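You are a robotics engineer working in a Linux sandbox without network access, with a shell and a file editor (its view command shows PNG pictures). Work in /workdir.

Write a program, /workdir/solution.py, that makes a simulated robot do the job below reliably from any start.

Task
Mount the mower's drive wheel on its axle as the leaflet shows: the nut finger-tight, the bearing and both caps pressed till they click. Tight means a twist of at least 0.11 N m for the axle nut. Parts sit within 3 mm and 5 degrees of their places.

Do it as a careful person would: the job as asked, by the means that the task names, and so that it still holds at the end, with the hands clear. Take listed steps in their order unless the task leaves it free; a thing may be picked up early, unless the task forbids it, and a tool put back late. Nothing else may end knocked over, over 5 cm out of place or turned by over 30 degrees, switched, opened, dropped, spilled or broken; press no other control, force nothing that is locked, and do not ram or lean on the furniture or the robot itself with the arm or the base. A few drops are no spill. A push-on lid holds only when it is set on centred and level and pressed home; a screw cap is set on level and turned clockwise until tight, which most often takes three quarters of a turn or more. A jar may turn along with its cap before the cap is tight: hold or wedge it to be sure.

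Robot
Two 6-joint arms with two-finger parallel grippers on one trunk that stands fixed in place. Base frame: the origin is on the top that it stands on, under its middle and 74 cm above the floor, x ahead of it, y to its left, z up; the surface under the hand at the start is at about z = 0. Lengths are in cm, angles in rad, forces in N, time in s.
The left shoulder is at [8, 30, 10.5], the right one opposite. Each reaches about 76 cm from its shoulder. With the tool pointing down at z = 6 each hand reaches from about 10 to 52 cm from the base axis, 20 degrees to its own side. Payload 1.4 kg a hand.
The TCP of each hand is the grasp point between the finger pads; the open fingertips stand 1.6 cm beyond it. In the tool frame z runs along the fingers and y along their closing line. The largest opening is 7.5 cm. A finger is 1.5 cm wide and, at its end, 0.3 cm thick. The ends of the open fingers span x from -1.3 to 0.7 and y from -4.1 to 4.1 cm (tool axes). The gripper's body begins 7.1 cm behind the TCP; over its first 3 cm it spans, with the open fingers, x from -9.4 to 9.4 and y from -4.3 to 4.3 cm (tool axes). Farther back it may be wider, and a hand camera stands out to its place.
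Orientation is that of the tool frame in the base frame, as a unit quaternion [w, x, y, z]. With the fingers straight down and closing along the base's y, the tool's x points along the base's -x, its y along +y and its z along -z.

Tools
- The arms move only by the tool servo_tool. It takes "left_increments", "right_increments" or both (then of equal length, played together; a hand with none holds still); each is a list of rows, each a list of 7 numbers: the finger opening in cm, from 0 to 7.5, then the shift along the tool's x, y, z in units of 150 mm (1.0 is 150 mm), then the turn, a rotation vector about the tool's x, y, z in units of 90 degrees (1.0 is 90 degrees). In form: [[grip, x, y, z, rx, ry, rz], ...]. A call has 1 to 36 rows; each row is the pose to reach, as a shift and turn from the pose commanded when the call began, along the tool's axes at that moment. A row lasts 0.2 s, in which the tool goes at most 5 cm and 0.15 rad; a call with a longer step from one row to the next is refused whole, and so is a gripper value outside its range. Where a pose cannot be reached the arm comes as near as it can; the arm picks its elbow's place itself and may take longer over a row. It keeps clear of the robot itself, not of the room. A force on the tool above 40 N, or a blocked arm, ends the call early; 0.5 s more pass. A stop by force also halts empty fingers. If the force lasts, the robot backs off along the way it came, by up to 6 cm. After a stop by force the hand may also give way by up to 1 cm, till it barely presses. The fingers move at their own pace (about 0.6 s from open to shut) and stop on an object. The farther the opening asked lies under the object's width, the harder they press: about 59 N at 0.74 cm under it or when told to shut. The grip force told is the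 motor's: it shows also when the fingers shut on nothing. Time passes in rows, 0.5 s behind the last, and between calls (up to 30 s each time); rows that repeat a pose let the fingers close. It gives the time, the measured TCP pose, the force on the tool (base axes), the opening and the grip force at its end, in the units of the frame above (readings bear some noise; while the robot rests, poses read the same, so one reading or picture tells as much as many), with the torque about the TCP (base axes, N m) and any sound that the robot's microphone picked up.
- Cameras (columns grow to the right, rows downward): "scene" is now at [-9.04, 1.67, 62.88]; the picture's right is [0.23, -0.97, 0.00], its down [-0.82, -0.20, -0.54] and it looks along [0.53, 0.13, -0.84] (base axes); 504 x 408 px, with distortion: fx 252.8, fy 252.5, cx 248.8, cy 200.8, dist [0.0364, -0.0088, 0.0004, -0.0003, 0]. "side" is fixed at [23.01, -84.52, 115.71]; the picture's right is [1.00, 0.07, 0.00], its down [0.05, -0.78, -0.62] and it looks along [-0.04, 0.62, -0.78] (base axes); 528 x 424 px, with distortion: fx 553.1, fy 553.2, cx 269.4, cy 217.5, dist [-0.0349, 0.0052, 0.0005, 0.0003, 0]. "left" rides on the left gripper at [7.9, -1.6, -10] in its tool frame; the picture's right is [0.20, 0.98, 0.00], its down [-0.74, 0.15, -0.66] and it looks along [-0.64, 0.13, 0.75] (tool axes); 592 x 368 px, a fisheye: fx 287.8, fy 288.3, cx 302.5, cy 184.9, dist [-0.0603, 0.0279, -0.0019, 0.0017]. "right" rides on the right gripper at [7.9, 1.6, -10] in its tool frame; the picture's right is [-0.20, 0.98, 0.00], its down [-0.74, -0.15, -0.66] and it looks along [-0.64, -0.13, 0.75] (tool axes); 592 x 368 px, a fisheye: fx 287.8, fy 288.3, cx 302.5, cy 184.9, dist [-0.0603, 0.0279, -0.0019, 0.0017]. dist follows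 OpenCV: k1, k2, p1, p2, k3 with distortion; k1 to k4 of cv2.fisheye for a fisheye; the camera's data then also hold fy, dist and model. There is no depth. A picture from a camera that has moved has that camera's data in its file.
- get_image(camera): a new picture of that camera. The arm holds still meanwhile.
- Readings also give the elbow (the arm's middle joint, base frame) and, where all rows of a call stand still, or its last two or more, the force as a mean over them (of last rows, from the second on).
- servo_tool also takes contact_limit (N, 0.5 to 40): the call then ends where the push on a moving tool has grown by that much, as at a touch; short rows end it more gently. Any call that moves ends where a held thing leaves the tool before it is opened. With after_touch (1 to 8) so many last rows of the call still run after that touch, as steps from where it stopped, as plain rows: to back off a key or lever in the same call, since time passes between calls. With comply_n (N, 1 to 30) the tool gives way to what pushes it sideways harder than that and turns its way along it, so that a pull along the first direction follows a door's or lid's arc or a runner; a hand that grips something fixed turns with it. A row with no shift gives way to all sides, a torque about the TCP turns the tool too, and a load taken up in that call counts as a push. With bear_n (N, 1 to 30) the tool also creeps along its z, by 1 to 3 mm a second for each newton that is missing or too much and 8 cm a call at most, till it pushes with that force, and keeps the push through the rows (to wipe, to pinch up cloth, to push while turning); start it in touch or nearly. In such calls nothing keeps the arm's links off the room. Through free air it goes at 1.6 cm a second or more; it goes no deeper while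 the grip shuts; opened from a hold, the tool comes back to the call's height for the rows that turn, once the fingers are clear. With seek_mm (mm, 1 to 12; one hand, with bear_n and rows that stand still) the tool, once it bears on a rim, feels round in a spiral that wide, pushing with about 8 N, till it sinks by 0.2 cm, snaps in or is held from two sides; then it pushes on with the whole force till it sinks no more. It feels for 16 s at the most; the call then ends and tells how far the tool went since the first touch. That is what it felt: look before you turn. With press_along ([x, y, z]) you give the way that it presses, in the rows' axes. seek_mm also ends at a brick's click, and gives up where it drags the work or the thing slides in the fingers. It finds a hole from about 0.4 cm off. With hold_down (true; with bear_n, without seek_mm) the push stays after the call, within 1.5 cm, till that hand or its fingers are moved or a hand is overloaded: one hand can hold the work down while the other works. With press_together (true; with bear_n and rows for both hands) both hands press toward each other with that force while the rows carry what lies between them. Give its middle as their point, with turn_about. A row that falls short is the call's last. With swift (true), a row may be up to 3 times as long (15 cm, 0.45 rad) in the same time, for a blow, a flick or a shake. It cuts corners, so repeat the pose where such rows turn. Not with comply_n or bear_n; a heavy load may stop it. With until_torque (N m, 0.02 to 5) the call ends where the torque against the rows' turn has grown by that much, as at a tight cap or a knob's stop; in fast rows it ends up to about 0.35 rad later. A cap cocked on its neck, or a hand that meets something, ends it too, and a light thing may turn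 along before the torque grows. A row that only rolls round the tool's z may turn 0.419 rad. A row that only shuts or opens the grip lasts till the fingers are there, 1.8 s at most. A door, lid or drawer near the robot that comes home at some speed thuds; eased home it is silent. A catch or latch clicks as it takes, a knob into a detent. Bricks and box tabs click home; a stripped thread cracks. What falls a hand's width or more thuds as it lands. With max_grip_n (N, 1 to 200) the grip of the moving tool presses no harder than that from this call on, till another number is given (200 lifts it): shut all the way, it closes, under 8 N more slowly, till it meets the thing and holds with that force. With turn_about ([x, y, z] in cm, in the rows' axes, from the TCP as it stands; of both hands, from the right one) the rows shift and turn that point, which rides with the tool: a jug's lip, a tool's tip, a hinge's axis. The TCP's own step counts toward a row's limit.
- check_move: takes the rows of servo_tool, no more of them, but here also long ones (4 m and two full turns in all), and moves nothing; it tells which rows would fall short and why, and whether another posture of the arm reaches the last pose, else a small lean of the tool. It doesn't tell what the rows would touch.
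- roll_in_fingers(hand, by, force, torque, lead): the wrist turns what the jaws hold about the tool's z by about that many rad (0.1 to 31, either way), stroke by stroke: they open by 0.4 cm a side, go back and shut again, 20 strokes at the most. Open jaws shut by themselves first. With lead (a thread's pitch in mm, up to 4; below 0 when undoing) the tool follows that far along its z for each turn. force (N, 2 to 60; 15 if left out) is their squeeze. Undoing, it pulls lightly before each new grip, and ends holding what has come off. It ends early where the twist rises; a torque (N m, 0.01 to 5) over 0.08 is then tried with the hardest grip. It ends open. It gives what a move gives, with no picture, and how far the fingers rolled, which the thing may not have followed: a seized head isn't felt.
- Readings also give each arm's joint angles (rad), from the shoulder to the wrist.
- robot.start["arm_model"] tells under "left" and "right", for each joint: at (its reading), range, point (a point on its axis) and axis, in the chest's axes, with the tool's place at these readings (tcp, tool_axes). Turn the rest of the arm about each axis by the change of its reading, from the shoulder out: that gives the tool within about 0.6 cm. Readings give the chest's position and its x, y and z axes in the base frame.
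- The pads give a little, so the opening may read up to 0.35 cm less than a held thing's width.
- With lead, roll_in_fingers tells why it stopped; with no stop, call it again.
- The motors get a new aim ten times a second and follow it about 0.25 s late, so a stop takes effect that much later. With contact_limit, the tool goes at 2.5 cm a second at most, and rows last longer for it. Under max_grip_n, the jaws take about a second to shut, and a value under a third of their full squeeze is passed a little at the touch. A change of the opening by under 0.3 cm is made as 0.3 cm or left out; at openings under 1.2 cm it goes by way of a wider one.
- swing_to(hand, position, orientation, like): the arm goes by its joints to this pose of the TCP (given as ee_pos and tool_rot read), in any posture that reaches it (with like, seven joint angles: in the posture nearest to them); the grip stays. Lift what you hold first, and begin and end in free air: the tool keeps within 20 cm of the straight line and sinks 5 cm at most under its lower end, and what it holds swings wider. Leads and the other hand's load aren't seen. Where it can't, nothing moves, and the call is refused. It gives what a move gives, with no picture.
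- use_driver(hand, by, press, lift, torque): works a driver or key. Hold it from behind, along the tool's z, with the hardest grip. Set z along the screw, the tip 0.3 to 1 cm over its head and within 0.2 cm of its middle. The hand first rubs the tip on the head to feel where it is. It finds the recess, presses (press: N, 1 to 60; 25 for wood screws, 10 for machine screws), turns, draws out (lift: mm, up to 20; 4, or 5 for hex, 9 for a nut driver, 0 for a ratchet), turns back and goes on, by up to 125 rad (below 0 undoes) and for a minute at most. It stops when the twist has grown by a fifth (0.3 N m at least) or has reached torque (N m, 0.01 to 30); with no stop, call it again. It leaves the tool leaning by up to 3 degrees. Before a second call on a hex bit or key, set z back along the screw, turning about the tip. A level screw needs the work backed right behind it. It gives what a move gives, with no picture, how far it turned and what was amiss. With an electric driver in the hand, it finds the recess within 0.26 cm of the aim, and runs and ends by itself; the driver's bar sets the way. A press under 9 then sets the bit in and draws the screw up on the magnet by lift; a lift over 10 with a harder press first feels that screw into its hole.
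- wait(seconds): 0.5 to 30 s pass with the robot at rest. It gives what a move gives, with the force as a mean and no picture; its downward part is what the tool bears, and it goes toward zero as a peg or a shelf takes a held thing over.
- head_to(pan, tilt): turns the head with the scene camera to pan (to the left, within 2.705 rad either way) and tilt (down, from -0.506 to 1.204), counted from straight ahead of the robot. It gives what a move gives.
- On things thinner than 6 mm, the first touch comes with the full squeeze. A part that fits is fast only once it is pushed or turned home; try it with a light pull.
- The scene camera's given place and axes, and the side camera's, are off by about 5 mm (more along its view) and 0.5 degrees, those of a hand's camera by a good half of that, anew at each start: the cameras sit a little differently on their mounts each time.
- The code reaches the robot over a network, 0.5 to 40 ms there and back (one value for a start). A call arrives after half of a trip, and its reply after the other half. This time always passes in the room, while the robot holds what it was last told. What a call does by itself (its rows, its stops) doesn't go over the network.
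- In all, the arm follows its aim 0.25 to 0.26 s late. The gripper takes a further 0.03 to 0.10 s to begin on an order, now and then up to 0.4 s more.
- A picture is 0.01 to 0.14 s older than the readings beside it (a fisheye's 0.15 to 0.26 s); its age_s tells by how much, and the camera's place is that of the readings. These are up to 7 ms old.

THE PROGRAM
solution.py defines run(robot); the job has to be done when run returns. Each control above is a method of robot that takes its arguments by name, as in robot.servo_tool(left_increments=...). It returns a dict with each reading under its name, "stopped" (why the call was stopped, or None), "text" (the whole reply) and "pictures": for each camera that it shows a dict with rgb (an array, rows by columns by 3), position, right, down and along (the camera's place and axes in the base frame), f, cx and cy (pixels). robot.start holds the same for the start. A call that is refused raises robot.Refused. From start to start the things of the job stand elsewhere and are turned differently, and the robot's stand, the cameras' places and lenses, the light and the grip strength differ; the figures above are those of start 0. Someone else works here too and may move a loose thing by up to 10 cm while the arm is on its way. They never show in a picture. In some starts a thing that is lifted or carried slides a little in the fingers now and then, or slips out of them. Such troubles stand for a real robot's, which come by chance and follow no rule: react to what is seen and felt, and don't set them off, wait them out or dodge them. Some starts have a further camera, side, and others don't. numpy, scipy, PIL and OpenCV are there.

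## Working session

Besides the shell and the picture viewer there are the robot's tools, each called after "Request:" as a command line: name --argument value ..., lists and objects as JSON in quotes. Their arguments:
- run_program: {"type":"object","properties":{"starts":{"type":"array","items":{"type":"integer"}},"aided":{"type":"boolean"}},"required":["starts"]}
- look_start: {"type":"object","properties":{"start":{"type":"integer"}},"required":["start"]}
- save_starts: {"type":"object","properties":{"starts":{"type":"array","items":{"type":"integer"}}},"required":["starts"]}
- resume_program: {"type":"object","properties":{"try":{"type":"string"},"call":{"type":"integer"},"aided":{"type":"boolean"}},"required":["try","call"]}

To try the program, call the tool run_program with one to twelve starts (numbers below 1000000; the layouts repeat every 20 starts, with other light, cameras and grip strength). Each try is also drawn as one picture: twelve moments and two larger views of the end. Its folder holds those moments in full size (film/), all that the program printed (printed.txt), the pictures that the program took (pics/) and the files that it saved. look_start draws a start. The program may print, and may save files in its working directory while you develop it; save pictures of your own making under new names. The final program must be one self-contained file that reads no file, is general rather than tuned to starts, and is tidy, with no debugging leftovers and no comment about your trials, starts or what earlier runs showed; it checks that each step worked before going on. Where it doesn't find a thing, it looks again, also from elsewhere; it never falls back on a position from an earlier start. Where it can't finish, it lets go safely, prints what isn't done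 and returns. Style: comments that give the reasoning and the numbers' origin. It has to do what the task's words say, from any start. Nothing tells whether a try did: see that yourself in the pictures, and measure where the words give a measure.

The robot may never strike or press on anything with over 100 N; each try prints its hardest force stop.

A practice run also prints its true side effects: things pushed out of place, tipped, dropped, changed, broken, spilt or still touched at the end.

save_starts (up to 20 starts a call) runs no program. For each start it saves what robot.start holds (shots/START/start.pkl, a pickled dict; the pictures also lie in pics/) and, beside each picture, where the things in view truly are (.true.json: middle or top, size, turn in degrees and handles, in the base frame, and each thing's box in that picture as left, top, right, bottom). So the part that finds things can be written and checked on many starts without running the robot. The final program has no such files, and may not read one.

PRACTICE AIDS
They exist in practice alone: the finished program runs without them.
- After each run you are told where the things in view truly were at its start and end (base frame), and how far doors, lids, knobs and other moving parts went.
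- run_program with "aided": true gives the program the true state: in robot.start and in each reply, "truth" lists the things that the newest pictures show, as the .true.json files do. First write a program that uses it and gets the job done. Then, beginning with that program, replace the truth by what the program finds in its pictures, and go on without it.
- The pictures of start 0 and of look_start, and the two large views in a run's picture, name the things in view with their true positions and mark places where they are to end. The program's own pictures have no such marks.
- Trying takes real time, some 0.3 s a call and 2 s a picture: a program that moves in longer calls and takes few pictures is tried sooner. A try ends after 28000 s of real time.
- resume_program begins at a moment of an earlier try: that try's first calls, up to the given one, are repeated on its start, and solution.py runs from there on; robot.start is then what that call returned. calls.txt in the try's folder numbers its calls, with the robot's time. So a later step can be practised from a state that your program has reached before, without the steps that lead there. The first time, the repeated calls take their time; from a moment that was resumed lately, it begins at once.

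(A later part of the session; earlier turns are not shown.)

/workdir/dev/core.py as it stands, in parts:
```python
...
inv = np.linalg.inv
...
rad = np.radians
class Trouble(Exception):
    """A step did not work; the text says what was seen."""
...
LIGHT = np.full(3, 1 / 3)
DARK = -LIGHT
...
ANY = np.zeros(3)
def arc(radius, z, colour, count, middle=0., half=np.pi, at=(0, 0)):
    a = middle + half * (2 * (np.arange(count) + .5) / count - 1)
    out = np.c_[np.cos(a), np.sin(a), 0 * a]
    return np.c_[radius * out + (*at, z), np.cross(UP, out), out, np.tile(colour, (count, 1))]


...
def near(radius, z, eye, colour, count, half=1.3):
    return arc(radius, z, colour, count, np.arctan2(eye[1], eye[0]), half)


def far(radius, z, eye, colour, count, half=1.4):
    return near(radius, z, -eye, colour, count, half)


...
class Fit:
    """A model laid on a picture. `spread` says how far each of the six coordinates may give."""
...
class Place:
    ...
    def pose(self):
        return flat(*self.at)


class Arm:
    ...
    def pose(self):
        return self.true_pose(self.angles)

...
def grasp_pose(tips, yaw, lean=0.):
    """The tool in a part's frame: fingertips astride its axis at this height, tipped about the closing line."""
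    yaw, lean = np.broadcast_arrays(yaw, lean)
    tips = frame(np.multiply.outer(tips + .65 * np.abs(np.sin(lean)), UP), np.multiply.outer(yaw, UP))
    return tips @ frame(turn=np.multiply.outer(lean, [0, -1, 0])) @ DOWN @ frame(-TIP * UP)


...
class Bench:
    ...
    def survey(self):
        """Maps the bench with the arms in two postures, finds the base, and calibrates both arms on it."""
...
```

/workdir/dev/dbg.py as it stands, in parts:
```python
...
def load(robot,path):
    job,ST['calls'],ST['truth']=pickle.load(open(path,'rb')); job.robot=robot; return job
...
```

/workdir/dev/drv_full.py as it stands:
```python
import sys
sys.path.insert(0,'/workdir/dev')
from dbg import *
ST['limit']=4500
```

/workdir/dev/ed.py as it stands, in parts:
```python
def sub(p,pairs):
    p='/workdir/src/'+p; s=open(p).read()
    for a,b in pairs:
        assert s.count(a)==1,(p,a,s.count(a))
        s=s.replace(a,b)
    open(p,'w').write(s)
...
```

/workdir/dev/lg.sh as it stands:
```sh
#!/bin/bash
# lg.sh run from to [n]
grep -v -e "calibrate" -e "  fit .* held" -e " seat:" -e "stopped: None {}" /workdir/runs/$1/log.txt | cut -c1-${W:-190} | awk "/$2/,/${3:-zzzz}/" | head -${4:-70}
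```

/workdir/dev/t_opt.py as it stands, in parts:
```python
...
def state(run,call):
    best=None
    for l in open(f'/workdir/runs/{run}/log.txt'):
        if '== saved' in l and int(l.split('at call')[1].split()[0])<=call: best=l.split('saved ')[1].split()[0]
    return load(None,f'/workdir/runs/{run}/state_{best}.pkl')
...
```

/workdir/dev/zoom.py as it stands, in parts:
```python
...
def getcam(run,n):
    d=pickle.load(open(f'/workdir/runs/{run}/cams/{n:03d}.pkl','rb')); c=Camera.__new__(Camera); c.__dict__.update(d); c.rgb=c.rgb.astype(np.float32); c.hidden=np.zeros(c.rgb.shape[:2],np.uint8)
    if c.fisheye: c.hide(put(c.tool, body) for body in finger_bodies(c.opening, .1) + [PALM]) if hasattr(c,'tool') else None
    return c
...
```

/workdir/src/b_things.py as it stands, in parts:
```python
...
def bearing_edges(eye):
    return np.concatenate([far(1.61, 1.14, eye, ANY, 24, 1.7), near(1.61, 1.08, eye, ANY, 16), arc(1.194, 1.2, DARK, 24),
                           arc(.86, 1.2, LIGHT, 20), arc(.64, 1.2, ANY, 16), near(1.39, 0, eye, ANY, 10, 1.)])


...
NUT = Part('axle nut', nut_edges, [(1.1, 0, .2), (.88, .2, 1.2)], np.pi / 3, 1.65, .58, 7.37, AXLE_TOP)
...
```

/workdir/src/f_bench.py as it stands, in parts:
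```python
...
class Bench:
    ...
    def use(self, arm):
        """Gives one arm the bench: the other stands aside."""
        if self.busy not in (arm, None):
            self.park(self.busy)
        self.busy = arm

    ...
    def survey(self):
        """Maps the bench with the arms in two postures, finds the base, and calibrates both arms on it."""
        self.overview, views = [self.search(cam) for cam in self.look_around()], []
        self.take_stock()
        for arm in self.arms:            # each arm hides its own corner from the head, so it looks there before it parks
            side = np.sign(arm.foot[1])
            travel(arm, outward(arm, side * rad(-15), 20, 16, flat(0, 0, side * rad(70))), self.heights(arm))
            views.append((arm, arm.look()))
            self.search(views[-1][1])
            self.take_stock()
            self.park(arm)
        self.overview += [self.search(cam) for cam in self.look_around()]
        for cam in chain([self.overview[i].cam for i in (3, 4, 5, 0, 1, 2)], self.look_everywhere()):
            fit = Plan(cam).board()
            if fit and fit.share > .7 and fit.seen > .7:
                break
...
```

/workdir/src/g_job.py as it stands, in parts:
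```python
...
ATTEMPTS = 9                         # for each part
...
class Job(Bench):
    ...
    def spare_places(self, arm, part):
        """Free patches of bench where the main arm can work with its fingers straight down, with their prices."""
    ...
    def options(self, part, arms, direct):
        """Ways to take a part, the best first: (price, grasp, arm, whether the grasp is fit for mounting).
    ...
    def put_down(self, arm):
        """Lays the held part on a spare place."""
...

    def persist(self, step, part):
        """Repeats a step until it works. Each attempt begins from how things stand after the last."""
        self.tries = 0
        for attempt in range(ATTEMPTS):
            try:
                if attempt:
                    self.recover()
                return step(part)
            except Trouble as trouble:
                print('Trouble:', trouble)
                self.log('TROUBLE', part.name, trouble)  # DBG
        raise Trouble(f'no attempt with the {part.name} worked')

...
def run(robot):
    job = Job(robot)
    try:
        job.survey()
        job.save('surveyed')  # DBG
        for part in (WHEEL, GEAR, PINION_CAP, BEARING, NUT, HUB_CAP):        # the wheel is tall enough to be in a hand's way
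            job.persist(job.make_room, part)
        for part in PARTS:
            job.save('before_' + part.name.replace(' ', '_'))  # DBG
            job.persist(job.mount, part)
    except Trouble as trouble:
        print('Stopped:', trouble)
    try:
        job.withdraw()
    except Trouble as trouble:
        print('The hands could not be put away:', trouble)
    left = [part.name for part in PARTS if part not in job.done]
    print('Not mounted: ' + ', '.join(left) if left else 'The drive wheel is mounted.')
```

```bash
cd /workdir; cat /tmp/drop_new.txt | cut -c1-190; ls runs/043_start1017; head -5 runs/043_start1017/calls.txt | cut -c1-300; grep -c snap runs/043_start10*/calls.txt; grep -h -B8 "TROUBLE.*does not click" runs/0[34]*/log.txt | cut -c1-170 | tail -40
```

```text
042_start17 253 3 drive wheel truth [25.8, 17.7, 6.4] 26 d 1 -> ([25.9, 18.3, 6.4], 26) [86.2] 15s
042_start17 279 3 drive wheel truth [23.7, 47.2, 2.2] 0 d 0 -> ([23.7, 47.8, 2.1], 0) [97.8] 15s
042_start17 344 3 wheel bearing truth [23.4, 17.9, 7.0] 56 d 0 -> ([23.5, 18.5, 6.9], 55) [12.4, 22.1, 22.4, 6.2] 144s
042_start17 503 3 wheel bearing truth [23.4, 17.9, 7.0] 56 d 69 -> ([29.8, -48.7, 1.3], 84) [10.0, 10.8, 7.4, 3.7] 181s
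040_start0 199 3 pinion gear truth [32.9, 42.4, 3.5] 0 d 1 -> ([34.3, 42.6, 3.4], 2) [17.5, 34.4, 5.9, 8.6] 79s
040_start0 225 3 pinion gear truth [13.7, 54.0, 0.7] 0 d 1 -> ([15.1, 54.0, 0.7], 1) [47.2, 11.7, 2.0, -1.2] 80s
040_start0 415 3 axle nut truth [24.2, 13.3, 6.4] 18 d 2 -> ([25.9, 13.5, 6.4], 15) [25.0, 4.5, -1.1, 1.0] 93s
040_start0 448 3 axle nut truth [10.6, 5.8, 0.6] 0 d 1 -> ([12.4, 5.9, 0.5], 1) [26.8, -0.5, 6.4, 1.0] 64s
040_start1 68 3 pinion cap truth [24.2, 4.9, 0.5] 180 d 9 -> ([24.6, 4.7, 0.7], 162) [42.6, -2.1, -2.0, -1.9] 69s
040_start1 101 3 pinion cap truth [19.0, 9.1, 1.0] 107 d 0 -> ([19.2, 9.1, 1.0], 78) [29.0, -3.0, -0.6, -2.7] 46s
040_start1 130 3 pinion cap truth [5.4, 66.0, 0.9] 84 d 58 -> None [-3.5, -1.1, -1.7, -1.8] 46s
040_start1 142 3 pinion cap truth [5.4, 66.0, 0.9] 84 d 1 -> ([5.1, 66.0, 0.9], 95) [28.8, -9.5, -9.7, -6.8] 41s
040_start1 171 3 pinion cap truth [13.7, 51.9, 1.0] 107 d 16 -> None [-9.8, -8.2, -10.5, -10.8] 54s
040_start1 244 1 pinion cap truth [27.3, 5.7, 0.5] 0 d 48 -> None [2.5, -1.8, -2.2, -3.3] 18s
040_start1 256 3 pinion cap truth [27.3, 5.7, 0.5] 0 d 0 -> ([27.7, 5.6, 0.4], 1) [32.7, 2.6, 0.1, 0.6] 43s
040_start1 267 3 wheel bearing truth [16.9, 17.9, 0.6] 0 d 1 -> ([17.2, 17.8, 0.5], 1) [70.2, 8.5, 3.7, 4.3] 49s
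040_start1 296 3 pinion cap truth [13.0, 19.7, 0.5] 180 d 13 -> None [-3.0, -2.2, -0.4, -5.5] 43s
040_start1 409 3 pinion gear truth [8.1, 69.3, 0.7] 180 d 6 -> ([7.9, 69.4, 0.6], 1) [50.2, -2.9, -2.4, 1.6] 48s
040_start1 438 3 axle nut truth [14.1, -2.7, 0.9] 99 d 5 -> ([14.4, -2.6, 0.7], 101) [9.5, 3.7, 1.0, -4.1] 49s
040_start1 466 3 axle nut truth [14.8, 2.8, 0.6] 0 d 0 -> ([14.9, 2.5, 0.5], 2) [27.7, 5.9, -3.6, 1.5] 53s
040_start1 491 3 pinion cap truth [32.6, -11.0, 1.2] 90 d 17 -> ([15.3, 3.2, 0.8], 153) [11.7, -2.7, -3.7, -3.1] 42s
040_start1 577 3 hub cap truth [24.7, -2.7, 1.6] 176 d 10 -> ([25.2, -2.6, 1.5], 176) [27.7, -7.3, -4.2, -6.1] 43s
040_start1 608 3 hub cap truth [23.0, 6.4, 2.5] 90 d 1 -> ([23.4, 6.4, 2.4], 88) [20.7, -7.5, -3.1, -7.6] 52s
040_start1 635 3 hub cap truth [17.8, 9.1, 1.5] 0 d 3 -> ([18.2, 9.0, 1.2], 1) [31.5, -3.6, -8.3, -4.4] 43s
040_start1 659 3 wheel bearing truth [13.4, 61.2, 0.6] 180 d 5 -> ([13.1, 61.5, 0.5], 178) [30.2, 7.2, 1.4, 4.6] 48s
040_start13 223 3 drive wheel truth [38.1, 39.4, 2.2] 0 d 1 -> ([39.4, 39.7, 2.0], 0) [92.6] 16s
040_start13 373 3 axle nut truth [27.8, 12.3, 6.1] 0 d 5 -> ([29.2, 12.5, 5.8], 3) [27.5, 5.0, 1.7, -1.9] 47s
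040_start13 400 3 axle nut truth [31.7, 35.8, 0.6] 0 d 1 -> ([33.0, 35.9, 0.5], 1) [28.8, 1.9, -1.3, -2.3] 47s
040_start18 71 3 pinion cap truth [4.4, 18.7, 0.9] 84 d 14 -> None [-0.4, -7.8, -8.1, -7.1] 41s
040_start18 84 3 pinion cap truth [4.4, 18.7, 0.9] 84 d 0 -> ([4.1, 18.2, 0.9], 83) [28.8, -8.7, -10.7, -2.4] 40s
040_start3 134 3 pinion gear truth [35.2, 13.4, 3.3] 0 d 0 -> ([35.3, 13.7, 3.1], 0) [55.0, 8.1, 6.8, -0.4] 50s
040_start3 164 3 pinion gear truth [24.2, 48.0, 0.7] 0 d 0 -> ([24.0, 47.9, 0.6], 1) [45.8, 13.9, -0.2, -4.4] 49s
040_start3 545 3 hub cap truth [24.4, 14.9, 8.4] 180 d 5 -> ([24.5, 15.2, 8.5], 1) [27.9, -6.9, -7.0, -4.6] 42s
040_start3 570 3 hub cap truth [33.1, 36.0, 1.5] 180 d 0 -> ([33.0, 36.1, 1.3], 179) [42.3, -6.5, -6.4, -8.7] 41s
040_start3 600 3 hub cap truth [30.9, 38.2, 2.5] 90 d 0 -> ([30.7, 38.1, 2.4], 88) [21.1, -6.0, -9.7, -9.8] 42s
040_start3 626 3 hub cap truth [30.6, 37.3, 1.5] 0 d 3 -> ([30.5, 37.5, 1.3], 2) [33.3, -7.2, -8.7, -8.8] 43s
040_start4 186 3 drive wheel truth [34.3, 30.9, 6.2] 24 d 1 -> ([35.3, 31.5, 6.4], 24) [89.3] 17s
040_start4 243 3 wheel bearing truth [33.2, 17.3, 7.5] 0 d 1 -> ([34.2, 17.9, 7.6], 1) [62.9, 10.3, 9.1, 4.2] 48s
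040_start4 268 3 wheel bearing truth [26.1, 44.6, 0.6] 0 d 1 -> ([27.1, 45.0, 0.5], 1) [70.3, 8.2, 6.4, 3.4] 48s
040_start5 140 3 dust shield truth [23.2, 3.5, 2.7] 10 d 5 -> ([22.7, 3.1, 2.7], 10) [33.6] 13s
040_start5 169 3 dust shield truth [15.2, 63.4, 0.8] 0 d 0 -> ([14.9, 63.0, 1.1], 0) [55.6] 13s
040_start5 259 3 pinion gear truth [10.1, 8.7, 0.7] 0 d 4 -> ([9.8, 8.3, 0.7], 1) [54.2, 8.6, 4.2, 6.4] 50s
calls.txt
film
film.png
pics
printed.txt
solution.py
1 1.3 s head_to
2 1.3 s get_image
3 3.5 s head_to
4 3.5 s get_image
5 6.2 s head_to
runs/043_start1012/calls.txt:0
runs/043_start1013/calls.txt:0
runs/043_start1014/calls.txt:0
runs/043_start1015/calls.txt:0
runs/043_start1016/calls.txt:0
runs/043_start1017/calls.txt:0
runs/043_start1018/calls.txt:0
runs/043_start1019/calls.txt:0
runs/043_start1020/calls.txt:0
runs/043_start1021/calls.txt:0
runs/043_start1022/calls.txt:0
runs/043_start1023/calls.txt:0
--
[490 794s]   travel right 3 [[31.4, -13.6, 11.7]]
[492 798s]   lower 2.30 at [ 0.38  0.47  3.97  2.38 -2.03  0.51] F [1.3, 0.8, 2.2]
[493 800s]   lower 0.30 at [ 0.54  0.64  2.14  2.51 -2.46  0.62] F [2.3, 0.9, 1.9]
[494 801s]   press 10 [ 32.31 -12.57  10.69  -0.82   2.95   0.08] F [-0.1, 0.6, -0.9] [-0.07, 0.01, 0.02] clicks 0
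[495 803s]   press 16 [ 32.88 -12.08   9.66  -0.82   2.94   0.09] F [-0.1, 0.5, 1.6] [-0.04, 0.0, 0.0] clicks 0
[496 805s]   press 22 [ 33.09 -11.82   8.81  -0.83   2.94   0.1 ] F [-0.8, -1.3, 8.7] [0.01, -0.01, 0.01] clicks 0
[497 808s]   press 28 [ 33.05 -11.77   8.75  -0.83   2.94   0.1 ] F [0.6, -0.1, 20.2] [-0.07, -0.1, 0.0] clicks 0
[498 809s]   press 34 [ 33.08 -11.81   8.72  -0.83   2.94   0.09] F [-2.0, -1.2, 25.2] [-0.14, -0.13, -0.02] clicks 0
[500 815s] TROUBLE wheel bearing the wheel bearing does not click
--
[505 821s]   travel right 3 [[31.4, -13.5, 11.8]]
[507 824s]   lower 2.30 at [ 0.39  0.52  4.12  2.59 -2.52  0.51] F [-0.3, -0.2, 0.8]
[508 826s]   lower 0.30 at [ 0.48  0.6   2.11  2.62 -2.62  0.51] F [0.0, 0.1, 2.3]
[509 828s]   press 10 [ 32.41 -12.53  10.57  -0.82   2.95   0.08] F [1.3, 1.4, 0.6] [-0.05, 0.02, -0.02] clicks 0
[510 830s]   press 16 [ 32.82 -12.09   9.41  -0.82   2.94   0.09] F [-0.7, 0.3, 1.0] [-0.06, -0.01, -0.03] clicks 0
[511 832s]   press 22 [ 33.03 -11.87   8.79  -0.83   2.93   0.1 ] F [0.3, 0.0, 10.2] [-0.1, 0.02, -0.03] clicks 0
[512 834s]   press 28 [ 33.02 -11.85   8.73  -0.83   2.93   0.1 ] F [0.4, 1.9, 19.8] [-0.17, -0.07, -0.03] clicks 0
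[513 836s]   press 34 [ 33.03 -11.87   8.71  -0.83   2.93   0.1 ] F [-1.0, -1.1, 25.3] [-0.15, -0.12, -0.01] clicks 0
[515 841s] TROUBLE wheel bearing the wheel bearing does not click
--
[514 796s]   travel left 3 [[30.3, 15.2, 11.7]]
[516 799s]   lower 2.30 at [ 0.3  -0.    4.09 -0.36 -2.14  0.06] F [0.9, -1.2, 1.8]
[517 801s]   lower 0.30 at [ 0.45 -0.06  2.28 -0.41 -2.35  0.17] F [0.5, -0.4, 0.5]
[518 802s]   press 10 [30.91 15.   10.93  0.8   2.98  0.01] F [-1.7, 1.7, -1.4] [-0.01, 0.03, -0.05] clicks 0
[519 804s]   press 16 [31.27 14.75 10.03  0.79  2.99  0.02] F [-1.2, 2.0, -0.5] [-0.06, 0.02, -0.07] clicks 0
[520 806s]   press 22 [31.58 14.5   8.95  0.78  3.    0.02] F [-0.3, 1.4, 6.0] [-0.02, 0.05, -0.04] clicks 0
[521 808s]   press 28 [31.65 14.45  8.81  0.78  3.    0.02] F [-0.7, 1.1, 16.5] [-0.07, 0.06, -0.04] clicks 0
[522 810s]   press 34 [31.66 14.45  8.76  0.77  3.01  0.02] F [-1.9, 0.9, 22.4] [-0.07, 0.07, -0.02] clicks 0
[524 816s] TROUBLE wheel bearing the wheel bearing does not click
--
[529 822s]   travel left 3 [[30.4, 15.3, 11.8]]
[531 826s]   lower 2.30 at [ 0.34 -0.01  4.05  0.35 -2.05  0.18] F [0.4, -1.0, 0.4]
[532 828s]   lower 0.30 at [ 0.45 -0.04  2.14  0.16 -2.35  0.28] F [1.5, -0.3, 0.9]
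[533 829s]   press 10 [30.85 15.11 10.82  0.8   2.99  0.03] F [-2.5, 0.8, -1.6] [0.01, 0.01, -0.01] clicks 0
[534 831s]   press 16 [31.35 14.79 10.2   0.79  2.98  0.03] F [-0.2, 0.9, 1.5] [-0.06, 0.06, 0.0] clicks 0
[535 833s]   press 22 [31.6  14.57  8.99  0.78  2.99  0.03] F [-0.4, -0.1, 5.7] [-0.06, 0.09, -0.04] clicks 0
[536 835s]   press 28 [31.61 14.52  8.83  0.78  3.    0.03] F [-0.7, 2.1, 17.6] [-0.15, 0.12, -0.06] clicks 0
[537 837s]   press 34 [31.62 14.53  8.78  0.78  3.    0.04] F [-0.3, 0.9, 24.2] [-0.1, 0.22, -0.02] clicks 0
[539 842s] TROUBLE wheel bearing the wheel bearing does not click
```

```bash
cd /workdir && cp solution.py dev/fallback2.py && cp -r src /tmp/src_043 && cp dev/drv_full.py solution.py; pkill -f t_drop.py; tail -n +42 /tmp/drop_new.txt | cut -c1-170
```

```text
040_start5 259 3 pinion gear truth [10.1, 8.7, 0.7] 0 d 4 -> ([9.8, 8.3, 0.7], 1) [54.2, 8.6, 4.2, 6.4] 50s
```

Request:
run_program --starts '[1017,1021,1022]'

```text
start 1017: the program ran to its end; ended at 993 s after 548 calls; force stops 0; side effects: none; picture: runs/044_start1017/film.png
truly, at the start (base frame, cm): dust shield middle [29.4, -4.9, 0.8], turned 79.0 degrees; pinion gear middle [19.9, -19.2, 0.7], turned 142.0 degrees; drive wheel middle [29.1, 49.4, 2.2], turned -80.0 degrees; pinion cap middle [40.4, -18.1, 0.5], turned 10.0 degrees; wheel bearing middle [41.9, 12.5, 0.6], turned -81.0 degrees; axle nut middle [13.9, -19.4, 0.6], turned -114.0 degrees; hub cap middle [6.5, 8.4, 1.5], turned -158.0 degrees; hank of rope middle [59.0, -33.0, 4.4], turned -84.0 degrees; wheel leaflet middle [55.9, 15.0, 13.3], turned -90.0 degrees; carburetor middle [30.7, -49.5, 2.6], turned -102.0 degrees; insulator block middle [20.7, -49.3, 0.7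], turned -82.0 degrees; spacer plate middle [33.5, -60.0, 1.6], turned -90.0 degrees; carburetor gasket middle [27.0, -60.0, 1.5], turned -90.0 degrees; gasket stand middle [27.0, -60.0, 0.7], turned -90.0 degrees; paint can middle [56.0, 64.0, 7.9], turned -70.0 degrees
truly, at the end (base frame, cm): dust shield middle [21.4, 16.1, 3.1], turned -90.0 degrees; pinion gear middle [26.5, 16.0, 3.3], turned 169.0 degrees; drive wheel middle [21.5, 16.0, 4.9], turned 179.0 degrees; pinion cap middle [26.5, 16.0, 4.5], turned 133.0 degrees; wheel bearing middle [21.5, 16.0, 6.7], turned -161.0 degrees; axle nut middle [21.5, 16.0, 8.0], turned 100.0 degrees; hub cap middle [21.5, 16.0, 7.6], turned -87.0 degrees; insulator block middle [20.7, -49.3, 0.7], turned -82.0 degrees; port gasket middle [20.5, -60.0, 1.5], turned -90.0 degrees; carburetor gasket middle [27.0, -60.0, 1.5], turned -90.0 degrees; gasket stand middle [27.0, -60.0, 0.7], turned -90.0 degrees; carburetor middle [30.7, -49.5, 2.6], turned -102.0 degrees; spacer plate middle [33.5, -60.0, 1.6], turned -90.0 degrees
Trouble: the pinion cap does not click
Trouble: the pinion cap does not click
Trouble: the drive wheel is not where it was seen
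The drive wheel is mounted.

start 1021: the program ran to its end; ended at 851 s after 449 calls; force stops 0; side effects: none; picture: runs/044_start1021/film.png
truly, at the start (base frame, cm): dust shield middle [32.7, -5.4, 0.8], turned -83.0 degrees; pinion gear middle [45.9, 24.8, 0.7], turned 4.0 degrees; drive wheel middle [24.8, 53.2, 2.2], turned 34.0 degrees; pinion cap middle [23.0, 26.1, 0.5], turned 138.0 degrees; wheel bearing middle [16.9, 17.9, 0.6], turned -138.0 degrees; axle nut middle [13.7, -11.0, 0.6], turned 89.0 degrees; hub cap middle [48.9, -6.4, 1.5], turned -66.0 degrees; carburetor middle [40.7, -39.5, 2.6], turned -102.0 degrees; insulator block middle [30.7, -39.3, 0.7], turned -82.0 degrees; carburetor gasket middle [37.0, -50.0, 1.5], turned -90.0 degrees; spacer plate middle [43.5, -50.0, 1.6], turned -90.0 degrees; wheel leaflet middle [63.1, 34.1, 13.3], turned -80.0 degrees; gasket stand middle [37.0, -50.0, 0.7], turned -90.0 degrees; port gasket middle [30.5, -50.0, 1.5], turned -90.0 degrees; hank of rope middle [69.0, -23.0, 4.4], turned -84.0 degrees
truly, at the end (base frame, cm): dust shield middle [31.5, 26.1, 3.1], turned -91.0 degrees; pinion gear middle [36.5, 26.0, 3.3], turned 110.0 degrees; drive wheel middle [31.5, 26.0, 4.9], turned -23.0 degrees; pinion cap middle [36.5, 26.0, 4.5], turned -143.0 degrees; wheel bearing middle [31.5, 26.0, 6.7], turned -88.0 degrees; axle nut middle [31.5, 26.0, 8.0], turned -51.0 degrees; hub cap middle [31.5, 26.0, 7.6], turned 21.0 degrees; port gasket middle [30.5, -50.0, 1.5], turned -90.0 degrees; insulator block middle [30.7, -39.3, 0.7], turned -82.0 degrees; carburetor gasket middle [37.0, -50.0, 1.5], turned -90.0 degrees; gasket stand middle [37.0, -50.0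, 0.7], turned -90.0 degrees; carburetor middle [40.7, -39.5, 2.6], turned -102.0 degrees; spacer plate middle [43.5, -50.0, 1.6], turned -90.0 degrees; air cleaner base middle [30.5, -87.0, 0.6], turned -86.0 degrees
The drive wheel is mounted.

start 1022: the program ran to its end; ended at 790 s after 404 calls; force stops 0; side effects: none; picture: runs/044_start1022/film.png
truly, at the start (base frame, cm): dust shield middle [43.3, 15.3, 0.8], turned -74.0 degrees; pinion gear middle [17.3, 28.4, 0.7], turned 13.0 degrees; drive wheel middle [19.1, 62.4, 2.2], turned -138.0 degrees; pinion cap middle [25.6, 13.2, 0.5], turned -117.0 degrees; wheel bearing middle [22.3, 22.8, 0.6], turned -28.0 degrees; axle nut middle [23.7, -9.4, 0.6], turned 6.0 degrees; hub cap middle [18.4, 2.8, 1.5], turned -144.0 degrees; carburetor middle [40.7, -29.5, 2.6], turned -102.0 degrees; insulator block middle [30.7, -29.3, 0.7], turned -82.0 degrees; carburetor gasket middle [37.0, -40.0, 1.5], turned -90.0 degrees; spacer plate middle [43.5, -40.0, 1.6], turned -90.0 degrees; gasket stand middle [37.0, -40.0, 0.7], turned -90.0 degrees; port gasket middle [30.5, -40.0, 1.5], turned -90.0 degrees; wheel leaflet middle [64.5, 33.9, 13.3], turned -89.0 degrees; hank of rope middle [69.0, -13.0, 4.4], turned -84.0 degrees; carburetor leaflet middle [65.9, -63.0, 13.3], turned -90.0 degrees
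truly, at the end (base frame, cm): dust shield middle [31.5, 36.1, 3.1], turned -91.0 degrees; pinion gear middle [36.5, 36.0, 3.3], turned -39.0 degrees; drive wheel middle [31.5, 36.0, 4.9], turned 172.0 degrees; pinion cap middle [36.5, 36.0, 4.5], turned -78.0 degrees; wheel bearing middle [31.5, 36.0, 6.7], turned -48.0 degrees; axle nut middle [31.5, 36.0, 8.0], turned -91.0 degrees; hub cap middle [31.5, 36.0, 7.6], turned -74.0 degrees; port gasket middle [30.5, -40.0, 1.5], turned -90.0 degrees; carburetor gasket middle [37.0, -40.0, 1.5], turned -90.0 degrees; gasket stand middle [37.0, -40.0, 0.7], turned -90.0 degrees; insulator block middle [30.7, -29.3, 0.7], turned -82.0 degrees; spacer plate middle [43.5, -40.0, 1.6], turned -90.0 degrees; air cleaner base middle [30.5, -77.0, 0.6], turned -86.0 degrees; carburetor middle [40.7, -29.5, 2.6], turned -102.0 degrees; foam pad middle [39.5, -77.0, 0.5], turned -85.0 degrees
The drive wheel is mounted.
```

```bash
cd /workdir && W=170 dev/lg.sh 044_start1017 "saved before_pinion_cap" "saved before_drive" 135 | grep -v "travel\|settled" | cut -c1-150 | tail -82; echo; for r in runs/04[124]_start*; do grep -B12 "'snap'" $r/log.txt | grep -A1 "snap" | grep "press" >/dev/null; echo $(basename $r) $(grep -A1 "'snap'" $r/log.txt | grep -v "snap\|^--" | awk '{print $3,$4}' | tr '\n' ';') $(grep " press " $r/log.txt | grep "clicks 1" | awk '{print $4}' | tr '\n' ' '); done
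```

```text
[164 278s] choose pinion cap 12 right False lean 0
[167 282s]   fit 58 pic 46 pinion cap: share 0.95 seen 1.00 [ 40.38 -17.37   0.01  -0.08  -0.01   0.01]
[171 286s]   load moved [-0.03 -0.11  0.1   0.02 -0.1   0.  ] opening 1.74
[173 288s]   load moved [-0.    0.   -0.02  0.06  0.02 -0.  ] opening 1.74
[177 294s]   load moved [ 0.03 -0.02 -0.06 -0.01  0.16 -0.  ] opening 1.74
[178 296s]   lower 1.30 at [ 0.17  0.08  1.81 -0.11 -0.5  -0.2 ] F [0.3, 0.9, 1.9]
[179 298s]   lower 0.60 at [-0.08  0.09  0.67  0.05 -0.34 -0.11] F [0.1, 0.3, 0.4]
[180 299s]   lower -0.30 at [ 0.04  0.08 -0.09 -0.03 -0.25  0.05] F [0.7, -0.1, 1.3]
[185 311s] choose pinion cap 3 left True lean 0
[188 318s]   fit 62 pic 50 pinion cap: share 1.00 seen 1.00 [  8.86   9.02  -0.31  -0.02  -0.01 100.06]
[189 318s] choose pinion cap 3 left True lean 0
[193 322s]   fit 63 pic 51 pinion cap: share 0.97 seen 1.00 [  8.86   9.05  -0.17   0.01   0.01 100.08]
[200 329s]   load moved [-0.03  0.04 -0.14  0.05 -0.13  0.  ] opening 1.71
[202 331s]   load moved [-0.02 -0.01 -0.08 -0.01 -0.07  0.  ] opening 1.71
[204 336s]   load moved [ 0.    0.02  0.03 -0.1   0.05 -0.  ] opening 1.71
[204 336s]   seat moved [-0.01  0.04 -0.02  0.21 -0.07  0.27] 119
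[205 338s]   lower 2.09 at [-0.16  0.14  2.5   0.06  0.58 -0.07] F [-0.3, 0.1, 1.6]
[206 339s]   lower 1.64 at [0.02 0.07 1.65 0.11 0.07 0.08] F [-1.1, -1.3, 2.0]
[207 340s]   lower 1.29 at [ 0.01 -0.09  1.36  0.06  0.17  0.08] F [-0.6, -0.2, 1.6]
[208 340s]   load moved [ 0.   -0.   -0.01  0.01 -0.05 -0.  ] opening 1.71
[208 340s]   seat moved [ 0.01  0.09 -0.02  0.35 -0.17  0.33] 116
[209 341s]   lower 0.99 at [ 0.03 -0.06  0.95 -0.06 -0.02  0.01] F [-0.7, 0.6, 1.9]
[210 342s]   lower 0.74 at [-0.   -0.01  0.81 -0.02  0.14  0.01] F [0.2, 0.0, 1.8]
[211 343s]   lower 0.39 at [ 0.18  0.04  0.24  0.12 -0.31  0.01] F [-2.7, 2.0, -0.9]
[212 344s]   lower -0.01 at [ 0.1   0.08  0.2   0.05 -0.21 -0.13] F [1.7, 0.4, 3.7]
[213 345s]   lower -0.51 at [ 0.1   0.04  0.17  0.05 -0.21  0.01] F [0.5, 0.1, 7.8]
[214 346s]   lower -0.60 at [ 0.1   0.04  0.17  0.05 -0.21  0.01] F [0.0, -0.2, 7.8]
[215 348s]   press 10 [25.94 16.62  6.13 -0.93 -3.   -0.01] F [1.0, -0.9, 8.7] [0.03, 0.03, 0.01] clicks 0
[216 349s]   press 16 [25.89 16.67  6.02 -0.93 -3.   -0.02] F [-0.3, 0.5, 12.5] [0.0, -0.01, 0.05] clicks 0
[217 351s]   press 22 [25.81 16.74  5.63 -0.93 -2.99 -0.03] F [-0.7, 1.1, 18.2] [0.13, 0.24, 0.0] clicks 0
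[218 353s]   press 28 [25.74 16.77  5.47 -0.93 -2.99 -0.03] F [0.9, 0.4, 25.7] [0.13, 0.21, -0.01] clicks 0
[219 354s]   press 34 [25.67 16.9   5.14 -0.93 -2.98 -0.04] F [0.5, -0.7, 27.8] [0.06, 0.25, -0.01] clicks 0
[220 357s] TROUBLE pinion cap the pinion cap does not click
[224 363s]   load moved [-0.02 -0.05  0.23  0.16 -0.07 -0.  ] opening 1.71
[224 363s]   seat moved [-0.    0.03 -0.01  0.26 -0.13  0.22] 123
[225 364s]   lower 2.09 at [-0.1  -0.04  2.43 -0.24  0.26  0.11] F [-0.2, -0.3, 1.2]
[226 366s]   lower 1.64 at [ 0.01 -0.03  1.67 -0.02  0.12  0.12] F [1.2, 0.3, 0.5]
[227 367s]   lower 1.29 at [-0.01 -0.01  1.39 -0.08  0.22  0.12] F [-0.7, 0.0, 1.8]
[228 367s]   load moved [ 0.   -0.03  0.    0.1  -0.04  0.  ] opening 1.71
[228 367s]   seat moved [-0.05 -0.   -0.01  0.23 -0.15  0.18] 119
[229 368s]   lower 0.99 at [ 0.01 -0.08  1.11  0.01  0.14  0.16] F [-1.1, 0.1, 1.4]
[230 369s]   lower 0.74 at [-0.08  0.03  0.78  0.04  0.29 -0.1 ] F [0.3, -0.5, 1.7]
[231 370s]   lower 0.39 at [ 0.09  0.02  0.36  0.08 -0.21 -0.1 ] F [0.3, 0.0, 1.1]
[232 370s]   lower -0.01 at [ 0.19  0.01  0.08 -0.06 -0.42 -0.1 ] F [0.5, 0.8, 3.4]
[233 372s]   lower -0.51 at [ 0.2  -0.09 -0.04 -0.47 -0.41 -0.11] F [0.4, 0.4, 4.5]
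[234 373s]   lower -0.60 at [ 0.18 -0.11 -0.06 -0.53 -0.31 -0.22] F [1.7, -0.5, 7.2]
[235 374s]   press 10 [25.85 16.62  5.68  0.94  2.99  0.03] F [2.6, -2.1, 10.1] [0.06, 0.14, 0.0] clicks 0
[236 376s]   press 16 [25.84 16.62  5.6   0.94  3.    0.03] F [0.2, 0.9, 13.8] [0.06, 0.15, -0.02] clicks 0
[237 378s]   press 22 [25.83 16.61  5.55  0.94  3.    0.03] F [0.3, 1.3, 19.4] [0.1, 0.21, -0.06] clicks 0
[238 379s]   press 28 [25.79 16.72  5.37 -0.94 -2.99 -0.04] F [2.0, -0.6, 25.0] [0.17, 0.28, -0.02] clicks 0
[239 381s]   press 34 [25.8  16.83  4.96 -0.93 -2.99 -0.04] F [1.0, -0.7, 29.3] [0.15, 0.29, 0.02] clicks 0
[240 384s] TROUBLE pinion cap the pinion cap does not click
[245 391s]   load moved [-0.03  0.05  0.08 -0.22 -0.    0.  ] opening 1.71
[246 392s]   lower 1.30 at [-0.19 -0.2   1.63 -0.49  0.42  0.14] F [-0.2, -0.5, 0.9]
[247 394s]   lower 0.60 at [-0.04 -0.1   0.66 -0.46  0.31  0.14] F [0.9, -0.5, 1.2]
[248 396s]   lower -0.30 at [-0.06  0.02  0.04 -0.07  0.18  0.03] F [-2.1, -0.2, 3.9]
[251 399s] choose pinion cap 2 left True lean 0
[253 401s]   fit 75 pic 59 pinion cap: share 0.95 seen 1.00 [ 29.95  32.7   -0.1   -0.04   0.02 160.04]
[254 401s] choose pinion cap 2 left True lean 0
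[258 406s]   fit 76 pic 60 pinion cap: share 0.95 seen 1.00 [ 29.95  32.82  -0.13  -0.05  -0.01 160.04]
[261 409s]   load moved [-0.02 -0.05  0.   -0.04 -0.04  0.  ] opening 1.79
[263 411s]   load moved [ 0.01 -0.01 -0.03 -0.05  0.09  0.  ] opening 1.79
[265 415s]   load moved [-0.03 -0.02 -0.06  0.14 -0.19 -0.  ] opening 1.79
[265 415s]   seat moved [-0.07 -0.04 -0.01  0.24 -0.1  -0.05] 124
[266 416s]   lower 2.09 at [-0.1  -0.08  2.56  0.14  0.33  0.42] F [0.2, 0.3, 2.3]
[267 418s]   lower 1.64 at [-0.06  0.03  1.64 -0.29  0.09 -0.06] F [0.3, -1.1, 1.5]
[268 418s]   lower 1.29 at [-0.06  0.03  1.37 -0.28  0.25  0.05] F [-0.5, 0.6, 1.1]
[269 418s]   load moved [ 0.01  0.    0.02  0.01 -0.09  0.  ] opening 1.79
[269 418s]   seat moved [-0.05 -0.01 -0.01  0.21 -0.1   0.06] 121
[270 419s]   lower 0.99 at [-0.02  0.09  0.92  0.05  0.13 -0.05] F [-1.0, -0.3, 1.3]
[271 420s]   lower 0.74 at [ 0.02 -0.05  0.73  0.06  0.13 -0.05] F [0.6, -1.2, 2.2]
[272 421s]   lower 0.39 at [ 0.11  0.02  0.42 -0.03  0.05 -0.05] F [-0.9, 0.4, 0.6]
[273 422s]   lower -0.01 at [ 0.01 -0.12  0.16 -0.34  0.21 -0.06] F [1.6, -0.8, 1.9]
[274 424s]   lower -0.51 at [ 0.   -0.19 -0.19 -0.58  0.29 -0.17] F [0.3, -0.3, 5.4]
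[275 425s]   lower -0.60 at [-0.   -0.18 -0.2  -0.58  0.29 -0.17] F [1.4, 0.0, 6.1]
[276 426s]   press 10 [26.13 16.63  5.61  0.8   3.02  0.02] F [0.6, -1.0, 11.3] [0.05, 0.1, 0.01] clicks 0
[277 428s]    call servo_tool {} stopped: None {'heard': 'snap'}
[277 428s]   press 16 [26.12 16.61  5.46  0.8   3.02  0.03] F [-1.5, 1.0, 14.4] [-0.03, 0.07, -0.02] clicks 1
[282 436s]   seat moved [-0.06 -0.06  0.01 -0.01  0.   -0.17] 135
[282 436s]   fit 84 pic 65 seated pinion cap: share 1.00 seen 1.00 [26.07 16.41  3.93 -0.    0.02 -0.08]
[282 436s]   seated [ 0.04 -0.   -0.08  0.01  0.02  0.  ]
[282 436s] == saved before_drive_wheel at call 282 real 464

041_start1000 press 16;press 22;press 16; 16 22 16
041_start1001 press 16;press 16;press 16; 16 16 16
041_start1002 press 16;press 16;press 16; 16 16 16
041_start1003 press 16;press 16;press 16; 16 16 16
041_start1004 press 22;press 22;press 16; 22 22 16
041_start1005 press 16;press 22;press 16; 16 22 16
041_start1006 press 16;press 16;press 16; 16 16 16
041_start1007 press 16;press 22;press 16; 16 22 16
041_start1008 press 16;press 16;press 16; 16 16 16
041_start1009 press 16;press 16;press 16; 16 16 16
041_start1010 press 16;press 16;press 16; 16 16 16
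041_start1011 press 16;press 22;press 16; 16 22 16
042_start0 press 16;press 22;press 16; 16 22 16
042_start12 press 16; 16
042_start14 press 22;press 22;press 16; 22 22 16
042_start15 press 16;press 22; 16 22
042_start16 press 16;press 22;press 16; 16 22 16
042_start17 press 22; 22
042_start19 press 16;press 22;press 16; 16 22 16
042_start28 press 16;press 22;press 16; 16 22 16
042_start3 press 16;press 22;press 22;press 16; 16 22 22 16
042_start48 press 16; 16
042_start6 press 22;press 22;press 22; 22 22 22
042_start8 press 16;press 22;press 22; 16 22 22
044_start1017 press 16;press 22;press 22; 16 22 22
044_start1021 press 34;press 16;press 16; 34 16 16
044_start1022 press 16;press 22;press 16; 16 22 16
```

```bash
cd /workdir && ls runs/043_start1022/pics | grep png | wc -l; grep -n "seated wheel bearing" runs/044_start1022/log.txt | cut -c1-120; grep -h "seated" runs/04[1-4]*/log.txt | grep "fit" | sed 's/.*seated //; s/: share//' | awk '{s=$(NF>0?1:1); for(i=1;i<=NF;i++) if($i=="seen"){v=$(i-1); n=""; for(j=1;j<i-1;j++) n=n $j; print n, v}}' | sort | awk '{a[$1]=a[$1]" "$2} END{for(k in a) print k":"a[k]}'; ls runs/043_start1022/pics | grep png | sed -n 58,75p | tr '\n' ' '
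```

```text
79
291:[223 342s]   fit 78 pic 60 seated wheel bearing: share 0.70 seen 1.00 [31.9  36.2   6.38  0.21 -0.05 -0.02]
hubcap: 0.83 0.83 0.83 0.84 0.84 0.84 0.84 0.84 0.86 0.86 0.88 0.88 0.88 0.89 0.89 0.89 0.89 0.91 0.91 0.91 0.92 0.92 0.94
dustshield: 0.24 0.74 0.76 0.76 0.76 0.77 0.77 0.78 0.79 0.79 0.79 0.79 0.79 0.79 0.80 0.80 0.80 0.80 0.80 0.81 0.81 0.81 0.81 0.82 0.82 0.83 0.84 0.86
axlenut: 0.33 0.33 0.35 0.42 0.85 0.88 0.88 0.90 0.90 0.90 0.92 0.92 0.92 0.94 0.94 0.94 0.94 0.94 0.94 0.96 0.96 0.96 0.96 0.98 0.98 0.98 1.00
wheelbearing: 0.42 0.42 0.44 0.44 0.45 0.45 0.45 0.50 0.70 0.72 0.73 0.74 0.75 0.77 0.78 0.78 0.78 0.80 0.80 0.81 0.81 0.81 0.82 0.82 0.83 0.83 0.83 0.83 0.84 0.84 0.85 0.85 0.85 0.87 0.87 0.87 0.87 0.87 0.89 0.89 0.90
piniongear: 0.51 0.75 0.77 0.81 0.84 0.84 0.84 0.84 0.85 0.85 0.85 0.85 0.85 0.86 0.86 0.86 0.86 0.88 0.88 0.88 0.88 0.88 0.88 0.89 0.89 0.89 0.91 0.93
pinioncap: 0.13 0.87 0.89 0.92 0.92 0.92 0.92 0.92 0.95 0.95 0.95 0.97 0.97 0.97 1.00 1.00 1.00 1.00 1.00 1.00 1.00 1.00 1.00 1.00 1.00 1.00 1.00 1.00 1.00
drivewheel: 0.11 0.14 0.18 0.20 0.21 0.21 0.22 0.23 0.23 0.32 0.33 0.35 0.37 0.44 0.81 0.81 0.83 0.84 0.84 0.85 0.85 0.86 0.86 0.86 0.86 0.86 0.87 0.87 0.87 0.88 0.88 0.88 0.88 0.88 0.88 0.89 0.89 0.89 0.89 0.90 0.91
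226_left.png 231_left.png 235_left.png 237_left.png 239_left.png 243_left.png 253_left.png 258_left.png 276_left.png 281_left.png 284_left.png 286_left.png 290_left.png 294_left.png 308_left.png 413_left.png 418_left.png 425_left.png 
```

```bash
cd /workdir && grep "fit.*seated" runs/03[2-9]*/log.txt runs/04*/log.txt | awk '{for(i=1;i<=NF;i++) if($i=="share" && $(i+1)>0.47 && $(i+1)<0.73) print}' | cut -c6-130; python3 - <<'E'
import cv2,numpy as np
ims=[cv2.resize(cv2.imread(f'/workdir/runs/043_start1022/pics/{n}_left.png')[::-1,::-1][200:340,230:370],(420,420),interpolation=cv2.INTER_CUBIC) for n in (253,258)]
ims.append(cv2.resize(cv2.imread('/workdir/runs/044_start1022/fits/078_seated_wheel_bearing.png'),(420,420)))
cv2.imwrite('/tmp/m.png',np.hstack(ims))
E
grep -n "get_image" runs/043_start1022/calls.txt | sed -n 56,68p | tr '\n' ';'
```

```text
037_start0/log.txt:[204 386s]   fit 56 pic 64 seated pinion gear: share 0.57 seen 1.00 [32.85 15.67  2.53  0.21  0.02 20.54]
037_start0/log.txt:[368 625s]   fit 97 pic 95 seated axle nut: share 0.50 seen 1.00 [27.73 16.5   7.41 -0.03 -0.08 59.47]
037_start13/log.txt:[512 870s]   fit 133 pic 136 seated axle nut: share 0.48 seen 1.00 [32.54 15.93  7.48  0.1  -0.05 58.62]
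037_start13/log.txt:[565 959s]   fit 138 pic 159 seated axle nut: share 0.50 seen 1.00 [32.36 16.22  7.31 -0.05 -0.03 25.45]
038_start13/log.txt:[359 599s]   fit 106 pic 83 seated axle nut: share 0.50 seen 1.00 [32.51 15.97  7.53 -0.06 -0.15 54.88]
040_start4/log.txt:[236 377s]   fit 83 pic 67 seated wheel bearing: share 0.50 seen 1.00 [32.65 26.59  6.54 -0.01 -0.28 -0.01
042_start14/log.txt:[399 680s]   fit 124 pic 94 seated wheel bearing: share 0.72 seen 1.00 [32.59 16.52  6.17  0.13  0.03  0.
042_start17/log.txt:[887 1908s]   fit 176 pic 289 seated wheel bearing: share 0.50 seen 1.00 [21.63 16.46  6.42 -0.16 -0.22  
042_start19/log.txt:[105 175s]   fit 42 pic 32 seated pinion gear: share 0.51 seen 1.00 [26.87 15.86  2.61  0.23  0.05  5.62]
044_start1022/log.txt:[223 342s]   fit 78 pic 60 seated wheel bearing: share 0.70 seen 1.00 [31.9  36.2   6.38  0.21 -0.05 -0
204:204 315.9 s get_image;206:206 318.2 s get_image;208:208 322.8 s get_image;212:212 326.9 s get_image;221:221 340.4 s get_image;226:226 345.4 s get_image;242:242 373.2 s get_image;247:247 377.6 s get_image;250:250 380.7 s get_image;252:252 382.9 s get_image;255:255 393.4 s get_image;259:259 396.9 s get_image;272:272 419.9 s get_image;
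```

View /tmp/m.png

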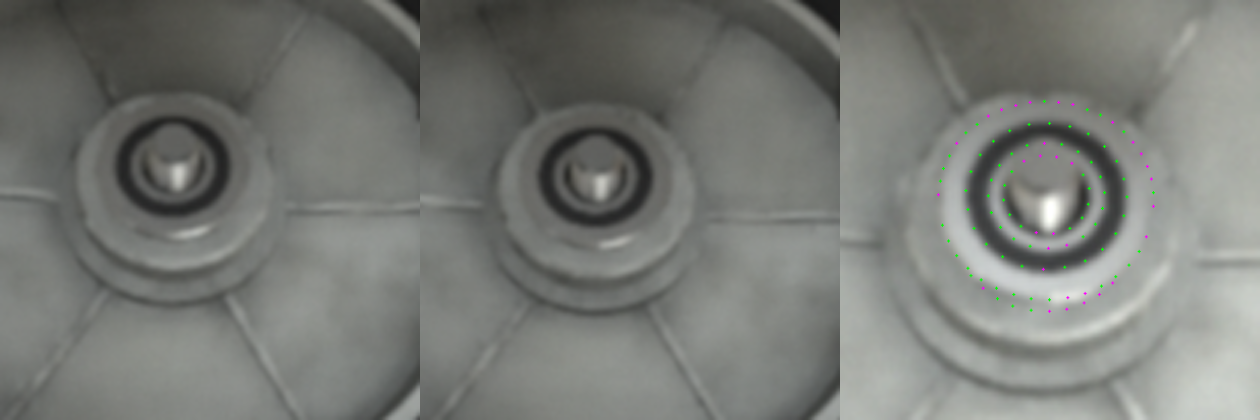

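```bash
cd /workdir && cat > /tmp/t3.py <<'E'
import sys,glob; sys.path.insert(0,'/workdir/dev')
from zoom import *
def mk(a,b,c,d):
    return lambda eye: np.concatenate([far(1.61, 1.14, eye, ANY, a, 1.7), near(1.61, 1.08, eye, ANY, b), arc(1.194, 1.2, DARK, c),
                           arc(.86, 1.2, LIGHT, d), arc(.64, 1.2, ANY, 16), near(1.39, 0, eye, ANY, 10, 1.)])
res=[]
for f in sorted(glob.glob('/workdir/runs/0[34]*/fits/*seated_wheel_bearing.png')):
    run=f.split('/')[3]
    if run<'034': continue
    n,_,rel,hid,share=pickle.load(open(f[:-len('_seated_wheel_bearing.png')]+'.pkl','rb'))
    try: cam=getcam(run,n)
    except Exception as e: continue
    cam.hidden=hid.astype(np.uint8); pose=cam.pose@rel
    res.append([share]+[Fit(cam,mk(*k),pose,np.r_[[.1]*3,rad([.5,.5,.01])]).share for k in ((24,16,24,20),(24,16,40,30),(18,12,40,30))])
res=np.array(res); w=res[:,0]>.6
print(len(res),w.sum()); print(np.sort(res[w],0)[:5]); print(np.sort(res[~w],0)[-5:])
E
python3 /tmp/t3.py
```

```text
79 66
[[0.7   0.709 0.743 0.762]
 [0.718 0.727 0.757 0.762]
 [0.727 0.727 0.757 0.77 ]
 [0.727 0.736 0.765 0.77 ]
 [0.727 0.736 0.772 0.77 ]]
[[0.445 0.482 0.404 0.397]
 [0.455 0.482 0.412 0.413]
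 [0.455 0.482 0.419 0.413]
 [0.5   0.509 0.478 0.413]
 [0.5   0.536 0.478 0.429]]
```

```bash
cd /workdir && python3 - <<'E'
import sys; sys.path.insert(0,'dev')
from ed import *
sub('b_things.py',[("""    return np.concatenate([far(1.61, 1.14, eye, ANY, 24, 1.7), near(1.61, 1.08, eye, ANY, 16), arc(1.194, 1.2, DARK, 24),
                           arc(.86, 1.2, LIGHT, 20),""","""    \"\"\"The black seal counts most, as the steel rim hardly shows against the wheel's hub.\"\"\"
    return np.concatenate([far(1.61, 1.14, eye, ANY, 18, 1.7), near(1.61, 1.08, eye, ANY, 12), arc(1.194, 1.2, DARK, 40),
                           arc(.86, 1.2, LIGHT, 30),""")])
sub('g_job.py',[("""    def persist(self, step, part):""","""    def persist(self, step, *arguments):"""),
("""                return step(part)
""","""                return step(*arguments)
"""),
("""self.log('TROUBLE', part.name, trouble)  # DBG""","""self.log('TROUBLE', *[part.name for part in arguments], trouble)  # DBG"""),
("""        raise Trouble(f'no attempt with the {part.name} worked')""","""        raise Trouble(f'{ATTEMPTS} attempts at one step have failed')"""),
("""        job.survey()
""","""        job.persist(job.survey)
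"""),
("""    except Trouble as trouble:
        print('Stopped:', trouble)
""","""    except Exception as trouble:         # whatever it is, the hands are still to let go and get clear
        print('Stopped:', trouble)
        job.log(__import__('traceback').format_exc())  # DBG
""")])
E
python3 build.py; grep -oh "'heard': '[^']*'" runs/0[34]*/log.txt | sort | uniq -c | sort -rn | head; cat > /tmp/t4.py <<'E'
import sys; sys.path.insert(0,'/workdir/dev')
from t_opt import *
job=state('044_start1022',100); job.log=lambda *a:0
job.bare[:]=False
arm=job.main
print(job.spare_places(arm,NUT)[0].shape)
print(len(list(job.options(NUT,job.arms,False))))
arm.load,arm.hold=NUT,inv(grasp_pose(NUT.tips,0.))
try: job.put_down(arm)
except Trouble as t: print('T',t)
E
python3 /tmp/t4.py 2>&1 | tail -8
```

```text
    191 'heard': 'snap'
     10 'heard': 'thud'
      3 'heard': 'pop'
(0, 4, 4)
0
T there is no room to put the axle nut down
```

```bash
cd /workdir && python3 - <<'E'
import sys; sys.path.insert(0,'dev')
from ed import *
sub('f_bench.py',[("""            side = np.sign(arm.foot[1])
""","""            side = np.sign(arm.foot[1])
            self.use(arm)
""")])
E
python3 build.py; (echo "PLANS={15:{'axle nut':-1,'wheel bearing':-2,'hub cap':-4},17:{'wheel bearing':-3,'axle nut':-2.5,'hub cap':-1.5},2:{'wheel bearing':-1,'axle nut':-.3,'hub cap':-.3},12:{'wheel bearing':-4,'axle nut':-1.5,'pinion gear':-1},9:{'wheel bearing':-.3,'axle nut':-3.5,'pinion cap':-.5},10:{'wheel bearing':-1.5,'hub cap':-2.5,'dust shield':-1},5:{'wheel bearing':-2.5,'axle nut':-2,'drive wheel':-1},18:{'pinion gear':-2.5,'pinion cap':-1.5,'axle nut':-.7}}"; cat dev/drv_drop.py) > solution.py
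```

```text
(no output)
```

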